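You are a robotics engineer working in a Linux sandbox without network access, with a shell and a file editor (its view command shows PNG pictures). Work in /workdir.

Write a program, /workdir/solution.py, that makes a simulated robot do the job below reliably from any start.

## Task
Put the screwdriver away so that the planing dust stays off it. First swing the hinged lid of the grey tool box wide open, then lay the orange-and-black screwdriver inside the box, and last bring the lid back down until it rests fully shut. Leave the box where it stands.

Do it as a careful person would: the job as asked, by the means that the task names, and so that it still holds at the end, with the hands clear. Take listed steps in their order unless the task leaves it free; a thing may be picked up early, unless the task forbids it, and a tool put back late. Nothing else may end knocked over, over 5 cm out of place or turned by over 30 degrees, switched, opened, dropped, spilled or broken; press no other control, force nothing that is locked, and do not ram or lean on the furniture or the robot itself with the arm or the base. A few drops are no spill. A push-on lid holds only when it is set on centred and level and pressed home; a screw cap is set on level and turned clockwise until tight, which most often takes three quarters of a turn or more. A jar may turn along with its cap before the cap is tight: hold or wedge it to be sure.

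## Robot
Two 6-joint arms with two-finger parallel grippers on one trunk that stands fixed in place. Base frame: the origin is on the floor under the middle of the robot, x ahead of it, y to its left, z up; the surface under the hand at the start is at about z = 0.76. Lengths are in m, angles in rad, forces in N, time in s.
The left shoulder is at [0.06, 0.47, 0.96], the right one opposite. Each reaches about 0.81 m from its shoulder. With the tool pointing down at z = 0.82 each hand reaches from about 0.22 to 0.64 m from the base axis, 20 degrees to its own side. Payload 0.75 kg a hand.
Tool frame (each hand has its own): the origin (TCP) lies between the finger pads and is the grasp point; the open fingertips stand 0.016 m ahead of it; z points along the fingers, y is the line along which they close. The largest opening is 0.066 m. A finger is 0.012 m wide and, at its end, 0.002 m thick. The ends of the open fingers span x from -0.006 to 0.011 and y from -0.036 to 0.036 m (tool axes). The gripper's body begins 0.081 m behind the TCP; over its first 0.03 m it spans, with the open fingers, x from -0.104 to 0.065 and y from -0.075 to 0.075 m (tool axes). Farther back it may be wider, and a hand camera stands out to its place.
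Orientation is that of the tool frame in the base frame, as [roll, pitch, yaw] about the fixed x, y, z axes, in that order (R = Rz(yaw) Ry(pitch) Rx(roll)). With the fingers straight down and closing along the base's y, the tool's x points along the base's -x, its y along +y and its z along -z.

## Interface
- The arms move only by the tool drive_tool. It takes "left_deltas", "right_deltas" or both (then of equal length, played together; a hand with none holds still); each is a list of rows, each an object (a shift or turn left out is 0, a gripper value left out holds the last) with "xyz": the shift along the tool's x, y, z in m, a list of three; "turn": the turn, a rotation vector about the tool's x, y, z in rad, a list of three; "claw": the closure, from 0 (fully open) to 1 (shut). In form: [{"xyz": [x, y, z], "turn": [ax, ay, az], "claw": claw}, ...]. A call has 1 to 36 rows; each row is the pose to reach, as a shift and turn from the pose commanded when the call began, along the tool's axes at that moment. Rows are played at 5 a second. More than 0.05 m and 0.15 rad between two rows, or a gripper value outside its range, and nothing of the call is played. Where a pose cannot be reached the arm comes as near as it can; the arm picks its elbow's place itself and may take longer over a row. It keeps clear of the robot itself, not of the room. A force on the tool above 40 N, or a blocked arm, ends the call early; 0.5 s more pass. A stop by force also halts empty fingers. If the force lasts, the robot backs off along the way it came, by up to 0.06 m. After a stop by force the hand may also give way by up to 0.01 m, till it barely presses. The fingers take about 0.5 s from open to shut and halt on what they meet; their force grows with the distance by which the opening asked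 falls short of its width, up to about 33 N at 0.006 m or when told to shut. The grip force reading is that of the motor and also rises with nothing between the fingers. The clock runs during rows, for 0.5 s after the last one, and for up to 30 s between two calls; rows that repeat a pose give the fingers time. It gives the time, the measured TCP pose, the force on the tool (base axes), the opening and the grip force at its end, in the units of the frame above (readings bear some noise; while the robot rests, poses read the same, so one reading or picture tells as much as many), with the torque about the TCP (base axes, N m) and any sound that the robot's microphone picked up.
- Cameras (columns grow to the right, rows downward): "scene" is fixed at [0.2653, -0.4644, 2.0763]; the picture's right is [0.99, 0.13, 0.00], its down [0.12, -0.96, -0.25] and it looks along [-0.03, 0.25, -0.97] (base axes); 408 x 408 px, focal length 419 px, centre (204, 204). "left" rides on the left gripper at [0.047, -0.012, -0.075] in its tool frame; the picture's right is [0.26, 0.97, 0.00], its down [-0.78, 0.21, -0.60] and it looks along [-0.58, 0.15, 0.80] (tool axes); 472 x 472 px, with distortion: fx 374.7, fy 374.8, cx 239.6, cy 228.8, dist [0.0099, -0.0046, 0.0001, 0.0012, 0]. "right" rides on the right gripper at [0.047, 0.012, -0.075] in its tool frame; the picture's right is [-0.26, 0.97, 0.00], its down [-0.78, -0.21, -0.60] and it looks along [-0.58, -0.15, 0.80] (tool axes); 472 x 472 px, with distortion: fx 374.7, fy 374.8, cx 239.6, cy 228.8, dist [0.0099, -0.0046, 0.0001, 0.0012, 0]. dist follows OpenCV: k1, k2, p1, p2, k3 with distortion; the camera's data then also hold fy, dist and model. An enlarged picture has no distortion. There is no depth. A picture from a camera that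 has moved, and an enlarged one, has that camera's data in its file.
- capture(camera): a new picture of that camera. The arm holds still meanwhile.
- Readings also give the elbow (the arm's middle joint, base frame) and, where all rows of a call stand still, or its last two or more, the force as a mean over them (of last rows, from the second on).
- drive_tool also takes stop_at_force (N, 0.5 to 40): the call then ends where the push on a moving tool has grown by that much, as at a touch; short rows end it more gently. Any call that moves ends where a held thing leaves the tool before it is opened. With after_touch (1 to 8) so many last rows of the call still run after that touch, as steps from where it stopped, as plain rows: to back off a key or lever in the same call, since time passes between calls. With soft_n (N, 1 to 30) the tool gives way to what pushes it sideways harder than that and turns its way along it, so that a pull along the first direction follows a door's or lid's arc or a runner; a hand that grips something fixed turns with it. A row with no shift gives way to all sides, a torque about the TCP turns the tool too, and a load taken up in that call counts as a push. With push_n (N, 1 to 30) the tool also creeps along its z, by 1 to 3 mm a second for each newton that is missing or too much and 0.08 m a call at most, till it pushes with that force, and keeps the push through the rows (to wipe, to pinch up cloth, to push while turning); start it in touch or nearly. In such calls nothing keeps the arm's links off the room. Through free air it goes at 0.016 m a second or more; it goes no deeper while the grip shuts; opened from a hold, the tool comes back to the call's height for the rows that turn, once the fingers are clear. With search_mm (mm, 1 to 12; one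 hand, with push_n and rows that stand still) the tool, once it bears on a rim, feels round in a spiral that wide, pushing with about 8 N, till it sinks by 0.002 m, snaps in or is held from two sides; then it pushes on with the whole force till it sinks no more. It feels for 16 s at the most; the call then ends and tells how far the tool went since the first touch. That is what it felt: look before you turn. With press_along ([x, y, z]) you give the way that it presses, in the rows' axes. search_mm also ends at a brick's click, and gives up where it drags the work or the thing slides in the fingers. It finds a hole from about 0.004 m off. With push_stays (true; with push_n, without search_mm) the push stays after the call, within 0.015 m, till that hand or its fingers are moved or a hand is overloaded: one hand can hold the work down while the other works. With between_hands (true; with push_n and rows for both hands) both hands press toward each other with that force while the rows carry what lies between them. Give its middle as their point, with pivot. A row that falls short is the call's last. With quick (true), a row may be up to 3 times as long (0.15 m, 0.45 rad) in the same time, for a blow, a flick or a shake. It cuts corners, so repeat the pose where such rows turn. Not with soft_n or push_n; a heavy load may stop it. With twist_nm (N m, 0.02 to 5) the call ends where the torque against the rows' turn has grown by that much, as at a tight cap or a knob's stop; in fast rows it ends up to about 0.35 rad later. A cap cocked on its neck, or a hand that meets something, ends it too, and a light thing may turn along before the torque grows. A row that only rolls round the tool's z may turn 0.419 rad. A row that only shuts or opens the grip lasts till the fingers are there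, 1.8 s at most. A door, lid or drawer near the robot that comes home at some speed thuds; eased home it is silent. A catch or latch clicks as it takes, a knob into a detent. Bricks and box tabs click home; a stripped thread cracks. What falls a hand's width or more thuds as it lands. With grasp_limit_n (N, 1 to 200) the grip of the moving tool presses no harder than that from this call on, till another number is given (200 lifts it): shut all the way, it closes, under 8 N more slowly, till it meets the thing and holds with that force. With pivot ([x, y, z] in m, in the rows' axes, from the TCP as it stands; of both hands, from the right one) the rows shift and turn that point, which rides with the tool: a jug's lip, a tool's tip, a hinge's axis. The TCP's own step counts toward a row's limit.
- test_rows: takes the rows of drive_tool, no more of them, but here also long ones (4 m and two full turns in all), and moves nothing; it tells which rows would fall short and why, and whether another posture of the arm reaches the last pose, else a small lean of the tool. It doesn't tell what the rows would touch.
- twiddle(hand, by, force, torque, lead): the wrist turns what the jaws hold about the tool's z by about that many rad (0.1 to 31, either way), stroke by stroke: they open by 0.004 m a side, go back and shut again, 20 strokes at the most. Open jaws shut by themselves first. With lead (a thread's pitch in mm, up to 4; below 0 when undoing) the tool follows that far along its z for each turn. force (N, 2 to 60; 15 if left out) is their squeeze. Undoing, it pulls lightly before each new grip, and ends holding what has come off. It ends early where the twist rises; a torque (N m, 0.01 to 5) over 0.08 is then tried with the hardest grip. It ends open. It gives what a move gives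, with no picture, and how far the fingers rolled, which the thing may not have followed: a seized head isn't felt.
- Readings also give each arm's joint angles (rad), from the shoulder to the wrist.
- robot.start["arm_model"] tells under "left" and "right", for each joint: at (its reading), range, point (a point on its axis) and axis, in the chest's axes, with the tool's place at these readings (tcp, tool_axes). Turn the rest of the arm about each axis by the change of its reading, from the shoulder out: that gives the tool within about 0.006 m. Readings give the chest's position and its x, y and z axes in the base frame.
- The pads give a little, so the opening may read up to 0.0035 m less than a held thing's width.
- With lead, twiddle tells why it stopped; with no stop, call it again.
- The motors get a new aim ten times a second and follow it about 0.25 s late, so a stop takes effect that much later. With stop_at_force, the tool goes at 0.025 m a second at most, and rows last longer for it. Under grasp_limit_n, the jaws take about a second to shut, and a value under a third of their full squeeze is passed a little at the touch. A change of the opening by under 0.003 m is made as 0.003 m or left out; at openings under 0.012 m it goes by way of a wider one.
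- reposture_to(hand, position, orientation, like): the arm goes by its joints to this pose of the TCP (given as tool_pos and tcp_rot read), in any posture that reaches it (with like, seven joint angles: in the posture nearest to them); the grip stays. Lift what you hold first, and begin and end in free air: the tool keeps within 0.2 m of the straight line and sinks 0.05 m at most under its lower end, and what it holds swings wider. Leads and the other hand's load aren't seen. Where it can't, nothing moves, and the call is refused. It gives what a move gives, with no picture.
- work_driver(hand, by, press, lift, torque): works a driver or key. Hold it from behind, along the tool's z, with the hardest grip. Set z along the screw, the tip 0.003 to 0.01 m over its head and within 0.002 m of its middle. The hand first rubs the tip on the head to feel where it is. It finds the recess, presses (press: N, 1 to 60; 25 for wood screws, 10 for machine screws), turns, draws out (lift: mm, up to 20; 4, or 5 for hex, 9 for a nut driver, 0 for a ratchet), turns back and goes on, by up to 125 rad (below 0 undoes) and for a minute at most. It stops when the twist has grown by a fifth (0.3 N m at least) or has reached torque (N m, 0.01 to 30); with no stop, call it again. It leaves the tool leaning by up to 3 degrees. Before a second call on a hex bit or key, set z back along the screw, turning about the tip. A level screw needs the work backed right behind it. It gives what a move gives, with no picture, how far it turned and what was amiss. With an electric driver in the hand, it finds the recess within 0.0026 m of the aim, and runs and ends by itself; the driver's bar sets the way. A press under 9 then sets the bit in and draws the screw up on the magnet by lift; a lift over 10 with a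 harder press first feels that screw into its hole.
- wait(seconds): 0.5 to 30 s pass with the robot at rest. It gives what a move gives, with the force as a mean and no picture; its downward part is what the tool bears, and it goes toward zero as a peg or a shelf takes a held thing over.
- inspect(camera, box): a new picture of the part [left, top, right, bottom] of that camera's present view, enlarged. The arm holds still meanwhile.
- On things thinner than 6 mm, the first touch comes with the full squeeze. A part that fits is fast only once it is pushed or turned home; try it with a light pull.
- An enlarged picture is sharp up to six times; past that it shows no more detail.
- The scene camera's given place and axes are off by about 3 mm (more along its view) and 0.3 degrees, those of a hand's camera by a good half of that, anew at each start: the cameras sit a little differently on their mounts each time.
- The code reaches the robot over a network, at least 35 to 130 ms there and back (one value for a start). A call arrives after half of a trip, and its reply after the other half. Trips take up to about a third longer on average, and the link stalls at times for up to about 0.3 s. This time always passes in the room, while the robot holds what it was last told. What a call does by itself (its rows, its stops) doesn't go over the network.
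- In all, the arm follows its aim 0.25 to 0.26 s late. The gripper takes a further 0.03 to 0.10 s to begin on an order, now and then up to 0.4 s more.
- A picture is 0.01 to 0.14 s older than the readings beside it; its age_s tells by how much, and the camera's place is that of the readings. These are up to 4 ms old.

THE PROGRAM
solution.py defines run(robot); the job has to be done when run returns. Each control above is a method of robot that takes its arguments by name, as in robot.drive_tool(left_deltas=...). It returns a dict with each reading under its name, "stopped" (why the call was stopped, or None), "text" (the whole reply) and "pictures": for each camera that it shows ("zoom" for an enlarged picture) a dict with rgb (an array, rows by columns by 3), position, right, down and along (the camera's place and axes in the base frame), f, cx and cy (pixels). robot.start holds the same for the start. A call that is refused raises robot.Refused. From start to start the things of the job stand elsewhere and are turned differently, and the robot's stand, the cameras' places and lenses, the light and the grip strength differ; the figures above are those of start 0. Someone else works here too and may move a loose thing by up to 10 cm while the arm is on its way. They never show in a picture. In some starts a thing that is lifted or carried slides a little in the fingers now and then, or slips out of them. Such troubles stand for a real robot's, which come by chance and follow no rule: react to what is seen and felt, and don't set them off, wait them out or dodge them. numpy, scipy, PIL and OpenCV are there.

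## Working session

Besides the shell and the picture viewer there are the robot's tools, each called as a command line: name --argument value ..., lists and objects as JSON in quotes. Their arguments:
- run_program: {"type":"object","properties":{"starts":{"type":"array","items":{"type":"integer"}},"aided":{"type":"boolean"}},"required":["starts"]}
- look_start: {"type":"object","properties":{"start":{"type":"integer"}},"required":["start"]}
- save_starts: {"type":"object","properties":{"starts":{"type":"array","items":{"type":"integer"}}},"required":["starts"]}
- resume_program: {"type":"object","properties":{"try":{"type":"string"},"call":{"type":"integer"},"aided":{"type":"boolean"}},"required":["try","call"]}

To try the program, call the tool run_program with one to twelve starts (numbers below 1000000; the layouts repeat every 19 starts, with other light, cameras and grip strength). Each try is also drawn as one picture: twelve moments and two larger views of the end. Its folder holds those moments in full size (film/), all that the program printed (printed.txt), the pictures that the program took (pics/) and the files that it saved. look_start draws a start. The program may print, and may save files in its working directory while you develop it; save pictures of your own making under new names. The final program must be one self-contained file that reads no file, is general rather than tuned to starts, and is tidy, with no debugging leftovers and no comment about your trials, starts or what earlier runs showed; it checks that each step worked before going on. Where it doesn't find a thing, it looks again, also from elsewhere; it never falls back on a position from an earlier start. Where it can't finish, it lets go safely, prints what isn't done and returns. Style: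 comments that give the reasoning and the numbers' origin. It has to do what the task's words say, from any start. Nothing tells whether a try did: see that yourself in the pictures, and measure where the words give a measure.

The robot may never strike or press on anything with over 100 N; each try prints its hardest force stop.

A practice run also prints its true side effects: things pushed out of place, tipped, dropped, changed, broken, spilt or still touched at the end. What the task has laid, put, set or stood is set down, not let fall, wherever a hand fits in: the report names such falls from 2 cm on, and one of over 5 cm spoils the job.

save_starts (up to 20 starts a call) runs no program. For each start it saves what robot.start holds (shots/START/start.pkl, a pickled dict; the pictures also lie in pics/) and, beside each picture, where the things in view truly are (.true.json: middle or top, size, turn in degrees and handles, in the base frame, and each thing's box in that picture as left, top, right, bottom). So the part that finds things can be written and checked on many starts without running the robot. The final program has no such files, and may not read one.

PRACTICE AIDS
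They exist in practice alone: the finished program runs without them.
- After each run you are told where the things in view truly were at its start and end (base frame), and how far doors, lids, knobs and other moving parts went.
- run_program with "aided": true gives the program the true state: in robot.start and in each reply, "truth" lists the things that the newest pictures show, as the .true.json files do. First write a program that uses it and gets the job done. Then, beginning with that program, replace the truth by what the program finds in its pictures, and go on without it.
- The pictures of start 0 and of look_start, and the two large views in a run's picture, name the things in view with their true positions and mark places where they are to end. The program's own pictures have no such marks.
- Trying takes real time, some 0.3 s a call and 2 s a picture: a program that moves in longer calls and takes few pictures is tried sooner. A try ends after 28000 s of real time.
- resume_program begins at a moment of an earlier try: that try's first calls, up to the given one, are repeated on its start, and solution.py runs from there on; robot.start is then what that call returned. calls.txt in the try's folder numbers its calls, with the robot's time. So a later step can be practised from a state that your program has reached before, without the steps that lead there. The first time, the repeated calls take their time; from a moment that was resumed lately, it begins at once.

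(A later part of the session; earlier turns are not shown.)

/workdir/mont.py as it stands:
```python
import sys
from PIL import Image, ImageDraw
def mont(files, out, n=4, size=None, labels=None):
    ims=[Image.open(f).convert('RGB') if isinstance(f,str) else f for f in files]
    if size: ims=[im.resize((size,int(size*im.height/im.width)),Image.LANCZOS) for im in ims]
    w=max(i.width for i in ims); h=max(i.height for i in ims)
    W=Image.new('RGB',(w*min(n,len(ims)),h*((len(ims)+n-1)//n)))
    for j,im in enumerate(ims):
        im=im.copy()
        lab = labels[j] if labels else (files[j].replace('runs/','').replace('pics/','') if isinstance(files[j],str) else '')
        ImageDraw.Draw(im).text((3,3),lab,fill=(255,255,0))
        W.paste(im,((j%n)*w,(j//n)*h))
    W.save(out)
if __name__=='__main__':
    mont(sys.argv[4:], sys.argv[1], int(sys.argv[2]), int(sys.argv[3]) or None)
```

```bash
cd /workdir && ls
```

```text
ba.py
ba2.py
ba2m.pkl
ba2x.pkl
ba3.py
data.py
exp1.py
exp10.py
exp11.py
exp12.py
exp13.py
exp14.py
exp2.py
exp3.py
exp4.py
exp5.py
exp6.py
exp7.py
exp8.py
exp9.py
hand.py
lib.py
lib2.py
model.pkl
mont.py
pics
runs
shots
solution.py
start0
t1.py
t1x.pkl
torq.py
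view
vis0.py
vis1.py
visx.py
```

```bash
cd /workdir && cat lib.py lib2.py
```

```text
import pickle
import numpy as np
import cv2
from scipy.spatial.transform import Rotation as Rot
np.set_printoptions(precision=4, suppress=True, linewidth=200)

def unit(v):
    v = np.asarray(v, float)
    return v / np.linalg.norm(v)

def rotv(v):
    return Rot.from_rotvec(v).as_matrix()

def frame(z, y):
    z = unit(z); y = np.asarray(y, float); y = unit(y - z * (y @ z))
    return np.column_stack([np.cross(y, z), y, z])

def project(p, P):
    d = np.asarray(P, float) - p['position']
    z = d @ p['along']
    return np.stack([p['cx'] + p['f']*(d@p['right'])/z, p['cy'] + p.get('fy', p['f'])*(d@p['down'])/z], -1)

class Kin:
    def __init__(self, model, chest=(0, 0, 0.96)):
        idx = [0, 1, 3, 4, 5, 6]
        self.idx = idx
        self.at = np.array(model['at'])[idx]
        self.lo, self.hi = np.array(model['range'])[idx].T
        self.pt = np.array(model['point'])[idx] + chest
        self.ax = np.array([unit(model['axis'][i]) for i in idx])
        self.tcp = np.array(model['tcp']) + chest
        U, _, Vt = np.linalg.svd(np.array(model['tool_axes']).T)
        self.R0 = U @ Vt
    def fk(self, q):
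        R = np.eye(3); t = np.zeros(3); pts = []; axs = []
        for i in range(6):
            pts.append(R @ self.pt[i] + t); axs.append(R @ self.ax[i])
            Ri = rotv(self.ax[i] * (q[i] - self.at[i]))
            t = t + R @ (self.pt[i] - Ri @ self.pt[i]); R = R @ Ri
        return R @ self.tcp + t, R @ self.R0, np.array(pts), np.array(axs)
    def ik(self, p, R, q0, n=60):
        q = np.array(q0, float)
        for _ in range(n):
            pp, RR, pts, axs = self.fk(q)
            e = np.r_[p - pp, 0.3 * Rot.from_matrix(R @ RR.T).as_rotvec()]
            if np.linalg.norm(e) < 1e-4: break
            J = np.r_[np.cross(axs, pp - pts).T, 0.3 * axs.T]
            dq = J.T @ np.linalg.solve(J @ J.T + 1e-4 * np.eye(6), e)
            q = np.clip(q + dq * min(1, 0.4 / np.abs(dq).max()), self.lo, self.hi)
        return q, np.linalg.norm(e)

class Arm:
    def __init__(self, bot, side):
        self.bot, self.side = bot, side
        self.kin = Kin(bot.robot.start['arm_model'][side])
    @property
    def p(self): return np.array(self.bot.last[self.side + '_tool_pos'])
    @property
    def R(self): return Rot.from_euler('xyz', self.bot.last[self.side + '_tcp_rot']).as_matrix()
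    @property
    def F(self): return np.array(self.bot.last[self.side + '_force'])
    @property
    def gap(self): return self.bot.last[self.side + '_finger_gap']
    @property
    def q(self): return np.array(self.bot.last[self.side + '_joint angles'])[self.kin.idx]
    def path(self, poses, step=0.03, turn=0.12, claw=None, hold=0, **kw):
        p0, R0 = self.p, self.R
        dense = []; pa, Ra = p0, R0
        for pb, Rb in poses:
            rv = Rot.from_matrix(Ra.T @ Rb).as_rotvec()
            n = max(1, int(np.ceil(max(np.linalg.norm(pb - pa) / step, np.linalg.norm(rv) / turn))))
            for k in range(1, n + 1):
                dense.append((pa + (pb - pa) * k / n, Ra @ rotv(rv * k / n)))
            pa, Ra = pb, Rb
        dense += [dense[-1]] * hold
        pa, Ra = p0, R0
        for i in range(0, len(dense), 36):
            part = dense[i:i + 36]
            rows = [{'xyz': (Ra.T @ (p - pa)).tolist(), 'turn': Rot.from_matrix(Ra.T @ R).as_rotvec().tolist()} for p, R in part]
            if claw is not None:
                for r in rows: r['claw'] = claw
            r = self.bot.call('drive_tool', **{self.side + '_deltas': rows}, **kw)
            if r['stopped']: break
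            pa, Ra = part[-1]
        return r
    def go(self, p, R=None, **kw):
        return self.path([(np.asarray(p, float), self.R if R is None else R)], **kw)
    def grip(self, claw, **kw):
        return self.bot.call('drive_tool', **{self.side + '_deltas': [{'claw': claw}] * 2}, **kw)
    def repose(self, p, R, like=None):
        kw = {}
        if like is not None: kw['like'] = [float(v) for v in np.insert(like, 2, 0.0)]
        return self.bot.call('reposture_to', hand=self.side, position=[float(v) for v in p], orientation=Rot.from_matrix(R).as_euler('xyz').tolist(), **kw)
    def say(self, tag=''):
        print(tag, self.side, 't', self.bot.last['time_s'], 'p', self.p, 'z', self.R[:, 2].round(3), 'F', self.F, 'gap', self.gap, 'q', self.q.round(2), self.bot.last['stopped'] or '')

class Bot:
    def __init__(self, robot):
        self.robot = robot
        self.last = dict(robot.start)
        self.log = []
        self.left, self.right = Arm(self, 'left'), Arm(self, 'right')
    def call(self, name, **kw):
        r = getattr(self.robot, name)(**kw)
        self.last.update(r)
        self.log.append((name, kw, r))
        return r
    def thing(self, name):
        for _, _, r in reversed([(0, 0, self.robot.start)] + self.log):
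            for t in r.get('truth') or []:
                if t['name'] == name: return t
    def dump(self):
        pickle.dump([('start', {}, self.robot.start)] + self.log, open('log.pkl', 'wb'))

class Cmd(Arm):
    """keeps the commanded pose"""
    def __init__(self, bot, side):
        super().__init__(bot, side); self.sync()
    def sync(self):
        self.cp, self.cR = self.p, self.R
    def path(self, poses, step=0.03, turn=0.12, claw=None, hold=0, **kw):
        dense = []; pa, Ra = self.cp, self.cR
        for pb, Rb in poses:
            rv = Rot.from_matrix(Ra.T @ Rb).as_rotvec()
            n = max(1, int(np.ceil(max(np.linalg.norm(pb - pa) / step, np.linalg.norm(rv) / turn))))
            for k in range(1, n + 1):
                dense.append((pa + (pb - pa) * k / n, Ra @ rotv(rv * k / n)))
            pa, Ra = pb, Rb
        dense += [dense[-1]] * hold
        for i in range(0, len(dense), 36):
            part = dense[i:i + 36]
            pa, Ra = self.cp, self.cR
            rows = [{'xyz': (Ra.T @ (p - pa)).tolist(), 'turn': Rot.from_matrix(Ra.T @ R).as_rotvec().tolist()} for p, R in part]
            if claw is not None:
                for r in rows: r['claw'] = claw
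            r = self.bot.call('drive_tool', **{self.side + '_deltas': rows}, **kw)
            self.cp, self.cR = part[-1]
            if r['stopped'] or 'short by' in r['text']:
                print('  !!', r['stopped'] or [l for l in r['text'].split('\n') if 'short by' in l])
                self.sync(); break
        return r
    def go(self, p, R=None, **kw):
        return self.path([(np.asarray(p, float), self.cR if R is None else R)], **kw)
    def repose(self, p, R, like=None):
        r = super().repose(p, R, like); self.cp, self.cR = np.array(p), R
        return r
    def say(self, tag=''):
        print(tag, self.side[0], 't', self.bot.last['time_s'], 'p', self.p, 'cmd-p', ((self.cp - self.p) * 1000).round(1), 'rot', np.degrees(Rot.from_matrix(self.cR @ self.R.T).as_rotvec()).round(1), 'F', self.F, 'gap', self.gap, 'q', self.q.round(2), (self.bot.last['stopped'] or '')[:110])
UP = np.array([0, 0, 1.0])
MODEL = Model(M0)
def rvec(R): return Rot.from_matrix(R).as_rotvec()
def aim(yaw, pitch):
    """unit vector: yaw from +x toward +y, pitch below the level (degrees)"""
    y, p = np.radians([yaw, pitch]); return np.array([np.cos(y) * np.cos(p), np.sin(y) * np.cos(p), -np.sin(p)])
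class Hand(Cmd):
    def __init__(s, bot, side):
        super().__init__(bot, side); s.o = s.Rb = None; s.n = 0
    def world(s, p, R): return s.o + s.Rb @ np.asarray(p, float), s.Rb @ R
    def local(s): return s.Rb.T @ (s.p - s.o), s.Rb.T @ s.R
    def look(s, coarse=True, tag=''):
        pic = s.bot.call('capture', camera=s.side)['pictures'][s.side]
        v = View(s.side, pic, s.o, s.Rb, s.gap)
        if coarse: v.coarse(MODEL)
        else:
            v.sig = v.sig / 2; v.x, v.score = v.refine(MODEL, np.zeros(6))
        c, Rc = v.pose(); Rread = s.Rb @ v.R0
        s.Rb = Rread @ Rc.T; s.o = pic['position'] - s.Rb @ c
        s.n += 1; cv2.imwrite(f'ov_{s.side}{s.n:02d}.png', v.draw(MODEL)[..., ::-1])
        print('  look', s.side, tag, 'x', (v.x[:3] * 1000).round(1), np.degrees(v.x[3:]).round(1), 'share %.2f' % v.share, 'sd', (np.sqrt(np.diag(v.cov))[:3] * 1000).round(1), 'tcp', (s.local()[0] * 1000).round(1))
        return v
    def servo(s, p, R, n=2, tol=0.0015, **kw):
        for _ in range(n):
            P, Q = s.world(p, R)
            e = P - s.p; er = rvec(Q @ s.R.T)
            if np.linalg.norm(e) < tol and np.linalg.norm(er) < 0.02: break
            s.go(s.cp + e, rotv(er) @ s.cR, **kw)
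def move(bot, goals, step=0.01, turn=0.1, claws={}, hold=0, **kw):
    n = 1
    for A, (p, R) in goals.items():
        n = max(n, int(np.ceil(max(np.linalg.norm(p - A.cp) / step, np.linalg.norm(rvec(A.cR.T @ R)) / turn))))
    args = {}
    for A, (p, R) in goals.items():
        rows = [{'xyz': (A.cR.T @ (p - A.cp) * min(k, n) / n).tolist(), 'turn': (rvec(A.cR.T @ R) * min(k, n) / n).tolist()} for k in range(1, n + hold + 1)]
        if A in claws:
            for r in rows: r['claw'] = claws[A]
        args[A.side + '_deltas'] = rows
    r = bot.call('drive_tool', **args, **kw)
    for A, (p, R) in goals.items():
        A.cp, A.cR = p, R
        if r['stopped'] or 'short by' in r['text']: A.sync()
    if 'short by' in r['text']: print('SHORT', r['text'][:400])
    return r
def truth_frame(b):
    lid = b.thing('tool box lid'); box = b.thing('tool box')
    a = np.radians(box['yaw'] + 90); u = np.array([np.cos(a), np.sin(a), 0])
    if u[0] < 0: u = -u
    o = np.array(box['centre']); o[2] = 0.76
    return o, np.column_stack([u, np.cross(UP, u), UP])
def state(b):
    l, x = b.thing('tool box lid'), b.thing('tool box')
    print('    lid', l['now'], 'box', x['centre'], x['yaw'], x['tilt'], x['foot_top_z'], [l for l in b.last['text'].split('\n') if 'sound' in l or 'heard' in l or 'click' in l])
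```

```bash
cd /workdir && cat visx.py exp14.py
```

```text
from scipy import ndimage as ndi
M0={'W': 0.1038, 'L': 0.2, 'Wb': 0.0976, 'Lb': 0.1941, 'rc': 0.0144, 'zs': 0.124, 'zb': 0.0028, 'top': 0.179, 'pz': 0.1811, 'rt': 0.0132, 'tap': 0.0017, 'lx': -0.1083, 'lyo': 0.1322, 'lyi': 0.0922, 'lzt': 0.1437, 'lzb': 0.117, 'bx': -0.1078, 'byo': 0.1352, 'byi': 0.0894, 'bzb': 0.0938, 'tx': -0.1098, 'tz': 0.1295, 'tr': 0.0042, 'ty': 0.0348, 'px': 0.065, 'pyi': 0.0998, 'pyo': 0.1806, 'hz': 0.203, 'hr': 0.009, 'rxt': -0.1057, 'rxb': -0.1045, 'ryo': 0.156, 'ryi': 0.1443, 'r2o': 0.1314, 'r2i': 0.1194, 'rzt': 0.1067}
def segs(m):
    g=type('g',(),m); S=[]
    def add(name,A,B,n,r=0,bright=(0,0,0),w=1,lim=.12): S.append((A,B,n,r,bright,w,lim,name))
    F=(-1,0,0); U=(0,0,1)
    for y0,y1 in ((-.18,-.145),(-.08,-.04),(.04,.08),(.145,.18)): add('seam',(-g.W,y0,g.zs),(-g.W,y1,g.zs),F,bright=U,w=1.5)
    add('bot',(-g.Wb,-.11,g.zb),(-g.Wb,.11,g.zb),F,bright=(0,0,-1),w=.5)
    add('tabb',(g.tx+g.tr,-.027,g.tz),(g.tx+g.tr,.027,g.tz),(-.5,0,-1),g.tr,bright=(.5,0,1),w=1.5,lim=.2)
    add('tabt',(-g.W,-.027,g.tz+g.tr),(-g.W,.027,g.tz+g.tr),(-1,0,1),bright=(-1,0,-1),lim=.7)
    for s in (1,-1):
        Y=(0,s,0)
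        add('tabe',(g.tx+g.tr,s*(g.ty-g.tr),g.tz-.0015),(g.tx+g.tr,s*(g.ty-g.tr),g.tz+.0015),(-.5,s,0),g.tr,bright=(0,-s,0),w=2,lim=.6)
        add('seame',(-.08,s*g.L,g.zs),(.08,s*g.L,g.zs),Y,bright=U)
        add('bote',(-.08,s*g.Lb,g.zb),(.08,s*g.Lb,g.zb),Y,bright=(0,0,-1),w=.5)
        add('latch',(g.lx,s*(g.lyi+.003),g.lzt),(g.lx,s*(g.lyo-.003),g.lzt),F)
        add('latch',(g.bx,s*(g.byi+.003),g.bzb),(g.bx,s*(g.byo-.003),g.bzb),F)
        for y in (g.lyi,g.lyo): add('latch',(g.lx,s*y,.128),(g.lx,s*y,g.lzt-.002),F,w=2)
        for y in (g.byi,g.byo): add('latch',(g.bx,s*y,g.bzb+.002),(g.bx,s*y,.114),F,w=2)
        rx=lambda z:g.rxb+(g.rxt-g.rxb)*z/.11
        for y,z in ((g.ryo,.105),(g.ryi,.105),(g.r2o,.085),(g.r2i,.085)): add('rib',(rx(.015),s*y,.015),(rx(z),s*y,z),F,w=.4,lim=.4)
        add('ribt',(g.rxt,s*(g.ryo-.002),g.rzt),(g.rxt,s*(g.ryi+.002),g.rzt),F,lim=.4)
        for x in (-g.px,g.px): add('panel',(x,s*(g.pyi+.01),g.pz),(x,s*(g.pyo-.01),g.pz),U,lim=.15)
        for y in (g.pyi,g.pyo): add('panel',(-.054,s*y,g.pz),(.054,s*y,g.pz),U,lim=.15)
        add('sil',(s*(g.W-g.rt-g.tap),-.175,g.top-g.rt),(s*(g.W-g.rt-g.tap),.175,g.top-g.rt),(s,0,1),g.rt,lim=.72,w=.7)
        add('sil',(-.075,s*(g.L-g.rt-g.tap),g.top-g.rt),(.075,s*(g.L-g.rt-g.tap),g.top-g.rt),(0,s,1),g.rt,lim=.72)
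        for t in (1,-1):
            add('corner',(t*(g.Wb-g.rc),s*(g.Lb-g.rc),.01),(t*(g.W-g.rc),s*(g.L-g.rc),.118),(t,s,0),g.rc,lim=.72,w=.7)
            add('corner',(t*(g.W-g.rc),s*(g.L-g.rc),.128),(t*(g.W-g.rc-g.tap),s*(g.L-g.rc-g.tap),.165),(t,s,0),g.rc,lim=.72)
    return S
NK=[max(2,int(np.linalg.norm(np.subtract(s[1],s[0]))/0.004)) for s in segs(M0)]
class Model:
    def __init__(s,m):
        S=segs(m); rep=lambda j:np.repeat(np.array([e[j] for e in S],float),NK,0)
        A,B=rep(0),rep(1); f=np.concatenate([np.linspace(0,1,k) for k in NK])[:,None]
        s.P=A+f*(B-A); s.T=(B-A)/np.linalg.norm(B-A,axis=1)[:,None]; s.N=rep(2); s.N/=np.linalg.norm(s.N,axis=1)[:,None]
        s.r,s.br,s.w,s.lim=rep(3),rep(4),rep(5),rep(6); s.name=np.repeat([e[7] for e in S],NK)
    def at(s,c):
        v=c-s.P; full=v/np.linalg.norm(v,axis=1)[:,None]; v=v-s.T*(v*s.T).sum(1)[:,None]; d=np.linalg.norm(v,axis=1); v/=d[:,None]
        w=np.cross(s.T,v); w*=np.sign((w*s.N).sum(1))[:,None]; k=np.minimum(s.r/d,.9)[:,None]; e=w*np.sqrt(1-k*k)+v*k
        vis=np.where(s.r>0,(e*s.N).sum(1),(full*s.N).sum(1))>s.lim
        vis&=~(np.char.startswith(s.name,'tab')&(c[0]>-.11))
        return s.P+e*s.r[:,None],vis
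def undist(p):
    if 'dist' not in p: return p['rgb']
    K=np.array([[p['f'],0,p['cx']-.5],[0,p['fy'],p['cy']-.5],[0,0,1]])
    return cv2.undistort(p['rgb'],K,p['dist'])
def finger_mask(side,shape,gap):
    m=np.zeros(shape[:2],'uint8')
    if side in('left','right'):
        polys=([(0,92),(120,92),(124,140),(0,320)],[(342,195),(356,160),(472,212),(472,472),(390,472)]) if gap>.06 else ([(0,130),(240,130),(472,200),(472,472),(0,472)],)
        for poly in polys:
            poly=np.array(poly)
            if side=='right': poly=np.c_[479-poly[:,0],poly[:,1]]; poly[poly[:,0]<10,0]=0
            cv2.fillPoly(m,[poly.astype('int32')],1)
        m=cv2.dilate(m,np.ones((13,13)))
    m[:4]=m[-4:]=1; m[:,:4]=m[:,-4:]=1
    return m>0
class View:
    def __init__(s,side,p,o,Rb,gap=.066):
        s.side,s.p=side,p; s.rgb=undist(p); s.mask=finger_mask(side,s.rgb.shape,gap)
        s.g=np.log(s.rgb.astype('float32').mean(2)+15)
        s.grad={k:[ndi.gaussian_filter(s.g,k,order=o_)*k**.5*~s.mask for o_ in((0,1),(1,0))] for k in (1.2,2.5)}
        U,_,Vt=np.linalg.svd(np.column_stack([p['right'],p['down'],p['along']]))
        s.R0=Rb.T@U@Vt; s.c0=Rb.T@(p['position']-o); s.x=np.zeros(6)
        s.piv=s.c0+s.R0@np.array([0,-.015,.088]) if side!='scene' else s.c0
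        s.sig=np.r_[[.009]*3,[.06]*3] if side!='scene' else np.r_[[.004]*3,[.006]*3]
    def pose(s,x=None):
        x=s.x if x is None else x; Q=rotv(x[3:])
        return s.piv+Q@(s.c0-s.piv)+x[:3],Q@s.R0
    def proj(s,X,x=None):
        c,R=s.pose(x); Y=(X-c)@R; z=np.maximum(Y[...,2:],1e-3); p=s.p
        return np.array([p['cx'],p['cy']])-.5+Y[...,:2]/z*[p['f'],p.get('fy',p['f'])]
    def geom(s,M,x):
        c,R=s.pose(x); X,vis=M.at(c); uv=s.proj(X,x); t=s.proj(X+M.T*1e-3,x)-uv; ln=np.linalg.norm(t,axis=1)+1e-9; t/=ln[:,None]; n=np.c_[-t[:,1],t[:,0]]
        pol=np.sign(((s.proj(X+M.br*1e-3,x)-uv)*n).sum(1))*(np.abs(M.br).sum(1)>0)
        vis&=((X-c)@R)[:,2]>.03
        return X,uv,t,n,pol,vis,M.w*np.clip(ln*4/8,.15,1.5)
    def step(s,M,x,rng,k=1.2):
        X,uv,t,n,pol,vis,w=s.geom(M,x); h=s.g.shape[0]
        iu=np.clip(uv,0,h-1).astype(int); vis&=~s.mask[iu[:,1],iu[:,0]]
        idx=np.flatnonzero(vis); X,uv,t,n,pol,w=X[idx],uv[idx],t[idx],n[idx],pol[idx],w[idx]
        off=np.linspace(-rng,rng,17); al=np.array([-3,0,3])
        Q=(uv[:,None,None]+n[:,None,None]*off[None,:,None,None]+t[:,None,None]*al[None,None,:,None]).astype('float32').reshape(len(uv),-1,2)
        gx,gy=[cv2.remap(g,Q,None,cv2.INTER_LINEAR).reshape(len(uv),17,3).mean(2) for g in s.grad[k]]
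        G=gx*n[:,:1]+gy*n[:,1:]; G=np.where(pol[:,None]==0,np.abs(G),G*pol[:,None]); C=np.abs(gx*t[:,:1]+gy*t[:,1:])
        G=np.maximum(G-C,0); j=(G*np.exp(-.7*(off/rng)**2)).argmax(1); st=G[np.arange(len(j)),j]
        q=st/(st+.015)*((j>0)&(j<16)); d=off[j]
        return idx,X,uv+n*d[:,None],n,d,q,w
    def refine(s,M,x,sched=((14,2.5),(9,2.5),(6,2.5),(4,1.2),(3,1.2),(3,1.2))):
        for rng,k in sched:
            idx,X,tg,n,d,q,w=s.step(M,x,rng,k)
            if len(idx)<10: return x,-1e3
            J=np.stack([((s.proj(X,x+e*1e-5)-s.proj(X,x))*n).sum(1)/1e-5 for e in np.eye(6)],1); dx=np.zeros(6)
            for _ in range(4):
                r=d-J@dx; W=w*q*q/(1+(r/(rng/3))**2)/(rng/2)**2
                dx=np.linalg.solve(J.T@(J*W[:,None])+np.diag(1/s.sig**2),J.T@(W*d)-x/s.sig**2)
            x=x+dx
        idx,X,tg,n,d,q,w=s.hit=s.step(M,x,3)
        s.cov=np.linalg.inv(J.T@(J*W[:,None])+np.diag(1/s.sig**2)); good=q*np.exp(-.5*(d/1.5)**2); s.share=(w*good).sum()/w.sum()
        return x,(w*(good-.15)).sum()-.5*((x/s.sig)**2).sum()
    def coarse(s,M,n=2500,keep=25):
        X,uv,t,nn,pol,vis,w=s.geom(M,np.zeros(6)); h=s.g.shape[0]; vis&=(uv>-80).all(1)&(uv<h+80).all(1)
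        gx,gy=s.grad[2.5]; ang=np.arange(24)*np.pi/12; maps=[]
        for a in ang:
            G=np.maximum(gx*np.cos(a)+gy*np.sin(a)-1.5*np.abs(gy*np.cos(a)-gx*np.sin(a)),0); G=cv2.dilate((G/(G+.02)).astype('float32'),np.ones((7,7)))
            maps.append(np.pad(np.where(s.mask,.15,G)[::3,::3],70,constant_values=.15))
        maps=np.array(maps); maps=np.concatenate([maps,np.maximum(maps,np.roll(maps,12,0))*.85]); cand=[]; S=7
        for a in np.radians(np.arange(-10,10.1,2.5)):
          for bx in np.radians([-6,-2,2,6]):
           for by in np.radians([-6,-2,2,6]):
            for dz in (-.012,0,.012):
                x=np.r_[s.R0[:,2]*dz,s.R0@[bx,by,a]]; X_=X[vis]; uv=s.proj(X_,x); t=s.proj(X_+M.T[vis]*1e-3,x)-uv
                b=(np.round((np.arctan2(t[:,0],-t[:,1])+np.pi*(pol[vis]<0))*12/np.pi).astype(int)%24)+24*(pol[vis]==0)
                iu=np.clip(np.round(uv/3).astype(int)+70,2*S,maps.shape[1]-2*S-1); o=np.arange(-2*S,2*S+1,2)
                sc=np.tensordot(w[vis],maps[b[:,None,None],iu[:,1,None,None]+o[:,None],iu[:,0,None,None]+o],1)
                dist=np.median(((X_-s.c0)@s.R0)[:,2]); i,j=np.unravel_index(sc.argmax(),sc.shape); x[:3]-=s.R0[:,:2]@np.array([o[j],o[i]])*3*dist/s.p['f']
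                cand.append((sc.max()-.5*((x/s.sig)**2).sum(),x))
        cand.sort(key=lambda c:-c[0]); fits=[s.refine(M,c[1]) for c in cand[:keep]]
        s.x,s.score=s.refine(M,max(fits,key=lambda f:f[1])[0],((3,1.2),)*2)
    def draw(s,M,k=1.2):
        im=cv2.resize((255*(s.rgb/255.)**.6).astype('uint8'),None,fx=k,fy=k); idx,X,tg,n,d,q,w=s.step(M,s.x,3)
        for u,o in zip(s.proj(X),q*np.exp(-.5*(d/1.5)**2)): cv2.circle(im,tuple(int(round(a)) for a in (u+.5)*k-.5),1,(0,255,0) if o>.25 else (255,0,0),-1)
        return im
def run(robot):
    b = Bot(robot); A, B = Hand(b, 'left'), Hand(b, 'right')
    try: go(b, A, B)
    finally: b.dump()
def go(b, A, B):
    b.call('capture', camera='scene')
    A.o, A.Rb = truth_frame(b); B.o, B.Rb = truth_frame(b)
    def say(t):
        x = b.thing('tool box')
        print(t, 'A', ((A.cp - A.p) * 1000).round(0), A.F, A.gap, 'B', ((B.cp - B.p) * 1000).round(0), B.F, 'Bz', B.p[2], x['centre'], x['yaw'], x['tilt'], 'lid', b.thing('tool box lid')['now'], [l for l in b.last['text'].split('\n') if 'sound' in l or 'hear' in l or 'click' in l], b.last['stopped'] or '')
    zB = aim(90, 8); RB = frame(zB, np.cross(UP, zB))
    tipB = np.array([-0.068, -0.2, 0.108]); pB = tipB - zB * 0.016
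    B.repose(*B.world(pB + [0, -0.07, 0.12], RB)); B.go(*B.world(pB + [0, -0.06, 0.01], RB))
    B.look()
    zA = aim(0, 22); dn = unit(-UP + zA * zA[2]); RA = frame(zA, dn)
    tipA = np.array([-0.104, -0.015, 0.121]); pA = tipA - zA * 0.016 - dn * 0.033
    A.repose(*A.world(pA + [-0.08, 0, 0.10], RA)); A.go(*A.world(pA + [-0.07, 0, 0.02], RA))
    A.look()
    A.servo(pA + [-0.025, 0, 0], RA); A.look(False)
    A.servo(pA + [-0.008, 0, 0], RA); A.look(False)
    B.servo(pB + [0, -0.02, 0], RB); B.look(False)
    B.grip(0.6)
    B.servo(pB + [0, -0.003, 0], RB)
    A.servo(pA + [-0.001, 0, 0], RA, step=0.004); A.look(False); say('in')
    A.grip(1.0); say('pinched')
    def both(a, bb, **kw): move(b, {A: (A.cp + A.Rb @ np.array(a), A.cR), B: (B.cp + B.Rb @ np.array(bb), B.cR)}, **kw)
    both([0, -0.004, 0.008], [0, 0.008, 0], step=0.003); say('touch')
    both([0, -0.006, 0.005], [-0.002, 0.011, -0.004], step=0.003); say('squeeze')
    for k in range(1, 9):
        both([0, -0.001, 0.008], [0, 0.0012, -0.003], step=0.003); say(str(k))
        if b.thing('tool box lid')['now'] > 1 or b.last['stopped'] or b.thing('tool box')['tilt'] > 3: break
    B.go(B.cp + B.Rb @ np.array([0, -0.06, 0.02])); say('B off')
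    H = np.array([0.106, 0, 0.124])
    def swing(deg, turn):
        p, R = A.Rb.T @ (A.cp - A.o), A.Rb.T @ A.cR
        A.path([A.world(H + rotv([0, np.radians(deg * k / 4), 0]) @ (p - H), rotv([0, np.radians(turn * k / 4), 0]) @ R) for k in range(1, 5)], step=0.006)
    for k in range(3):
        swing(8, 8); say('swing'); A.say()
    b.call('capture', camera='left'); b.call('capture', camera='right')
    A.grip(0); say('open')
    A.go(A.cp + A.Rb @ np.array([0.01, 0, -0.015]), step=0.005); say('lower')
    b.call('wait', seconds=2); say('wait')
    A.go(A.cp + A.Rb @ np.array([-0.06, 0, -0.02]), step=0.005); say('out')
    b.call('wait', seconds=2); say('wait')
    for c in ('left', 'right', 'scene'): b.call('capture', camera=c)
```

View /workdir/start0/pics/000_scene.png

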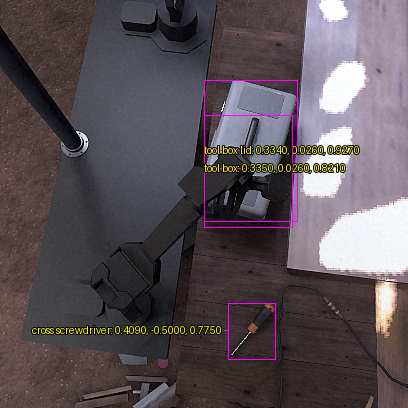

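```bash
cd /workdir && ls runs/023_start8 runs/023_start8/pics runs/023_start8/film; cat runs/023_start8/printed.txt; cat runs/023_start8/calls.txt
```

```text
runs/023_start8:
calls.txt
film
film.png
log.pkl
ov_left01.png
ov_left02.png
ov_left03.png
ov_left04.png
ov_right01.png
ov_right02.png
pics
printed.txt
solution.py

runs/023_start8/film:
00_0s.png
01_0s.png
02_8s.png
03_14s.png
04_19s.png
05_24s.png
06_30s.png
07_36s.png
08_42s.png
09_48s.png
10_48s.png
11_48s.png

runs/023_start8/pics:
000_left.json
000_left.png
000_right.json
000_right.png
000_scene.json
000_scene.png
001_scene.json
001_scene.png
004_right.json
004_right.png
008_left.json
008_left.png
010_left.json
010_left.png
012_left.json
012_left.png
016_right.json
016_right.png
022_left.json
022_left.png
040_left.json
040_left.png
041_right.json
041_right.png
049_left.json
049_left.png
050_right.json
050_right.png
051_scene.json
051_scene.png
  look right  x [11.7  8.7 12. ] [-0.5 -0.9  1.9] share 0.78 sd [2.3 4.2 1.5] tcp [ -59.6 -266.9  132.2]
  look left  x [ 2.9  6.9 -9.6] [0.5 3.7 2. ] share 0.75 sd [0.5 0.3 0.4] tcp [-175.7   -7.3  165.7]
  look left  x [ 3.3 -0.7  2.6] [0.1 0.6 0.4] share 0.71 sd [0.6 0.3 0.6] tcp [-128.1  -15.8  159. ]
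  look left  x [ 0.4 -0.5  0.8] [-0.1 -0.1  0.1] share 0.67 sd [0.5 0.4 0.5] tcp [-114.4  -15.8  157.4]
  look right  x [-0.6 -4.7 -4.8] [ 2.   0.5 -0.1] share 0.63 sd [1.1 3.2 0.8] tcp [ -67.8 -240.1  104.3]
  look left  x [ 0.3 -0.1  0.8] [-0.1 -0.  -0.1] share 0.66 sd [0.5 0.4 0.5] tcp [-107.   -15.3  153.8]
in A [ 2. -1. 17.] [-1.1 -6.3 -1.7] 0.0659 B [3. 2. 9.] [  4.1  -0.7 -12.1] Bz 0.8625 [0.365, -0.022, 0.821] -87.0 0 lid -0.0 [] 
pinched A [ 3. -1. 15.] [ -2.2 -14.9   0.7] 0.0589 B [3. 1. 9.] [  2.2  -1.1 -11.4] Bz 0.8626 [0.365, -0.022, 0.822] -87.0 0 lid 0.0 [] 
touch A [ 0. -6. 22.] [-2.3 26.8 -2.1] 0.0589 B [1. 5. 8.] [ -0.7 -12.6  -7.6] Bz 0.8627 [0.367, -0.02, 0.822] -87.0 0 lid 0.1 [] 
squeeze A [0. 0. 0.] [-0.7 -9.  -0.3] 0.0589 B [0. 0. 0.] [0.  1.1 0.9] Bz 0.8636 [0.37, -0.016, 0.823] -87.0 1 lid 0.1 [] stopped in row 4 (left hand): the force on the tool passed its limit at 40 N (the readings are from after the stop); the commanded pose is now the measured one
1 A [-0. -1.  8.] [ 0.3  4.2 -5.3] 0.0589 B [ 0.  1. -2.] [-3.1 -1.1  7.4] Bz 0.8624 [0.37, -0.016, 0.823] -87.0 1 lid 0.1 [] 
2 A [-1. -2. 16.] [ 2.2 14.3 -9.1] 0.0589 B [ 1.  2. -2.] [-4.5 -2.1  8.8] Bz 0.8599 [0.37, -0.016, 0.823] -87.0 1 lid 0.1 [] 
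3 A [-2. -4. 22.] [  1.7   9.8 -12.5] 0.0589 B [ 1.  2. -3.] [-5.4 -3.3  8.8] Bz 0.8575 [0.369, -0.016, 0.823] -87.0 1 lid 0.1 [] 
4 A [-2. -5. 28.] [  1.8  12.4 -15.4] 0.0589 B [ 1.  2. -3.] [-7.9 -6.  11.4] Bz 0.8549 [0.368, -0.015, 0.825] -87.0 2 lid 0.1 [] 
5 A [-3. -6. 33.] [  0.8  11.8 -17.7] 0.0586 B [ 0.  3. -4.] [-9.3 -7.9 12.1] Bz 0.8527 [0.368, -0.015, 0.826] -87.0 3 lid 0.1 [] 
6 A [-2. -6. 27.] [  0.1  11.  -11.5] 0.057 B [ 0.  5. -1.] [ -9.9 -12.7  10. ] Bz 0.8464 [0.368, -0.015, 0.822] -86.0 0 lid 6.5 [] 
B off A [-2. -5. 23.] [ -0.2   4.8 -12.1] 0.0566 B [ 0. -0.  4.] [  8.4   1.5 -13.8] Bz 0.8629 [0.367, -0.017, 0.822] -86.0 0 lid 7.6 [] 
swing A [-0. -1. 24.] [ 0.3 -1.  -9.5] 0.0563 B [ 1. -0.  4.] [  6.4   1.9 -12.6] Bz 0.8632 [0.365, -0.022, 0.822] -86.0 0 lid 15.7 [] 
 l t 34.2 p [ 0.2667 -0.0514  0.9822] cmd-p [-0.3 -1.2 23.5] rot [-1.2 -0.  -0.8] F [ 0.3 -1.  -9.5] gap 0.0563 q [ 1.52  0.73  1.08 -1.12  1.48 -2.95] 
  !! ['left hand out of reach, approached as far as the arm can: row 5 (row 5: joint 6 at its end (1 is at the shoulder); short by 0.004 m and 0.017 rad)']
swing A [0. 0. 0.] [  1.5  -3.  -12.3] 0.056 B [ 1. -0.  4.] [  5.5   1.  -12.2] Bz 0.8634 [0.365, -0.023, 0.822] -86.0 0 lid 19.7 [] 
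 l t 35.9 p [ 0.2738 -0.051   0.9958] cmd-p [0. 0. 0.] rot [0. 0. 0.] F [  1.5  -3.  -12.3] gap 0.056 q [ 1.49  0.7   1.04 -1.04  1.48 -3.02] 
  !! ['left hand out of reach, approached as far as the arm can: row 2 (row 2: joint 6 at its end (1 is at the shoulder); short by 0.006 m and 0.017 rad)']
swing A [0. 0. 0.] [  2.8 -20.6  -5.9] 0.056 B [ 1. -0.  4.] [  5.2   0.9 -11.7] Bz 0.8633 [0.365, -0.023, 0.822] -86.0 0 lid 20.6 [] 
 l t 36.9 p [ 0.2756 -0.0505  0.9988] cmd-p [0. 0. 0.] rot [0. 0. 0.] F [  2.8 -20.6  -5.9] gap 0.056 q [ 1.48  0.7   1.04 -1.03  1.47 -3.04] 
open A [ 2.  1. -1.] [  1.  -11.5  -6.4] 0.0659 B [ 1. -0.  4.] [  4.1   1.4 -12.2] Bz 0.8634 [0.365, -0.023, 0.822] -86.0 0 lid 19.3 [] 
lower A [ 10.   4. -13.] [ -2.2 -21.4   1.4] 0.0659 B [ 1. -0.  3.] [  3.7   0.6 -11.1] Bz 0.8636 [0.365, -0.023, 0.822] -86.0 0 lid 19.1 [] 
wait A [ 10.   4. -13.] [ -1.7 -18.3  -0.1] 0.0659 B [ 1. -0.  3.] [ 3.5  1.2 -9.9] Bz 0.864 [0.365, -0.023, 0.822] -86.0 0 lid 19.1 [] 
out A [  1.   2. -23.] [  0.7 -13.1   2.3] 0.0659 B [ 2. -0.  3.] [ 1.8  0.7 -9.2] Bz 0.8643 [0.365, -0.023, 0.822] -86.0 0 lid 2.3 [] 
wait A [  1.   2. -22.] [ -0.1 -10.2   0.9] 0.0659 B [ 2. -0.  3.] [ 2.   0.5 -9. ] Bz 0.8645 [0.365, -0.023, 0.822] -86.0 0 lid 2.3 [] 
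1 0.1 s capture
2 3.3 s reposture_to
3 4.7 s drive_tool
4 4.8 s capture
5 8.1 s reposture_to
6 9.3 s drive_tool
7 9.4 s capture
8 11.0 s drive_tool
9 11.1 s capture
10 11.9 s drive_tool
11 12.0 s capture
12 13.0 s drive_tool
13 13.8 s drive_tool
14 13.9 s capture
15 15.2 s drive_tool
16 16.0 s drive_tool
17 16.8 s drive_tool
18 17.8 s drive_tool
19 18.8 s drive_tool
20 18.9 s capture
21 20.6 s drive_tool
22 21.8 s drive_tool
23 23.1 s drive_tool
24 24.4 s drive_tool
25 25.5 s drive_tool
26 26.7 s drive_tool
27 27.9 s drive_tool
28 29.1 s drive_tool
29 30.3 s drive_tool
30 32.0 s drive_tool
31 34.2 s drive_tool
32 35.9 s drive_tool
33 36.9 s drive_tool
34 36.9 s capture
35 37.0 s capture
36 38.2 s drive_tool
37 39.7 s drive_tool
38 42.2 s wait
39 45.5 s drive_tool
40 48.0 s wait
41 48.1 s capture
42 48.2 s capture
43 48.3 s capture
```

View /workdir/runs/023_start8/film.png

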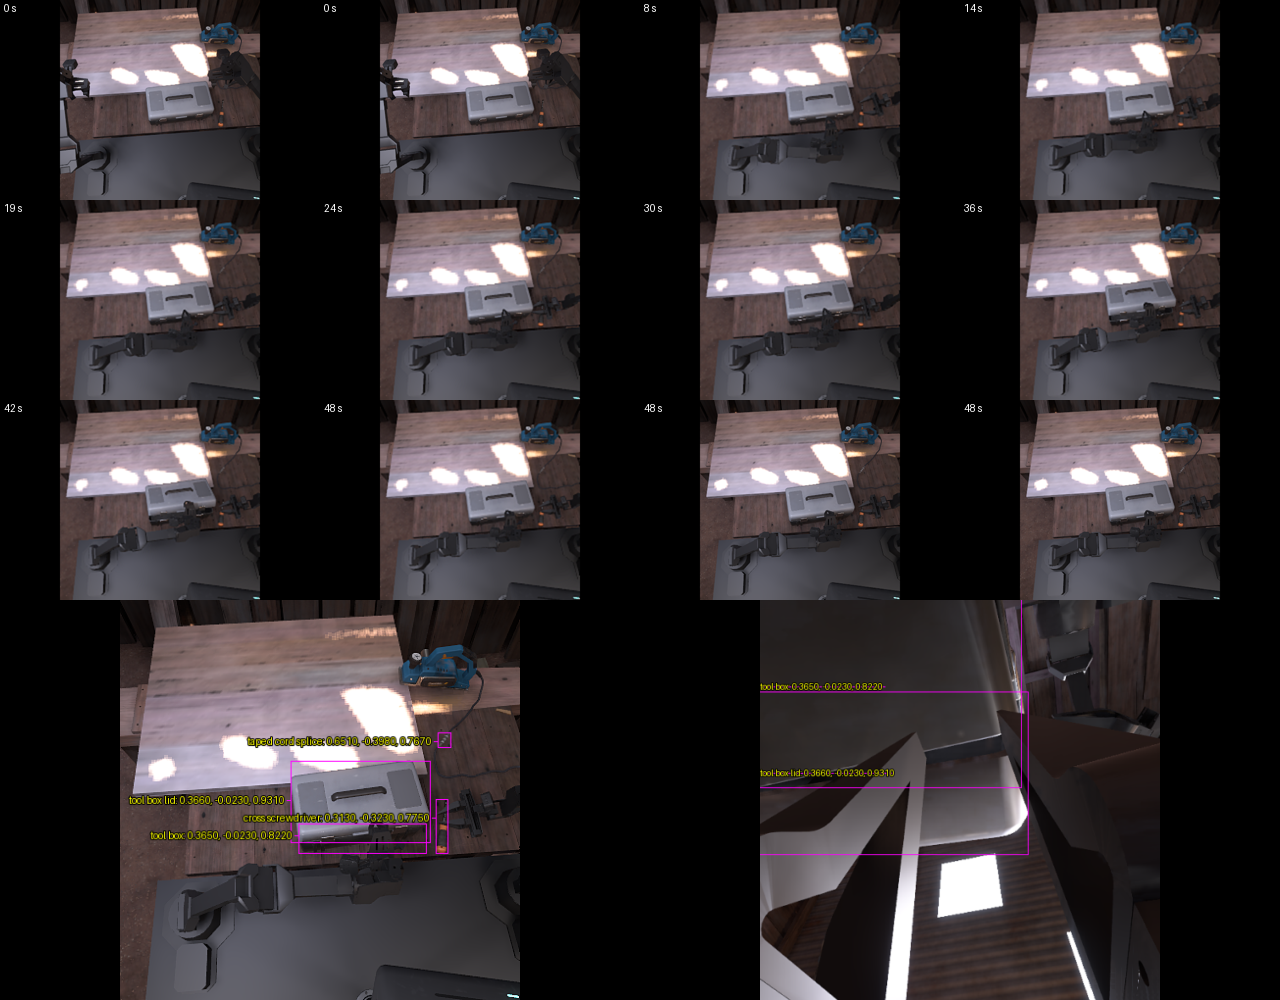

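```bash
cd /workdir && python3 mont.py view/a.png 3 470 runs/023_start8/pics/{022_left,040_left,041_right,049_left,050_right,051_scene}.png
```

```text
(no output)
```

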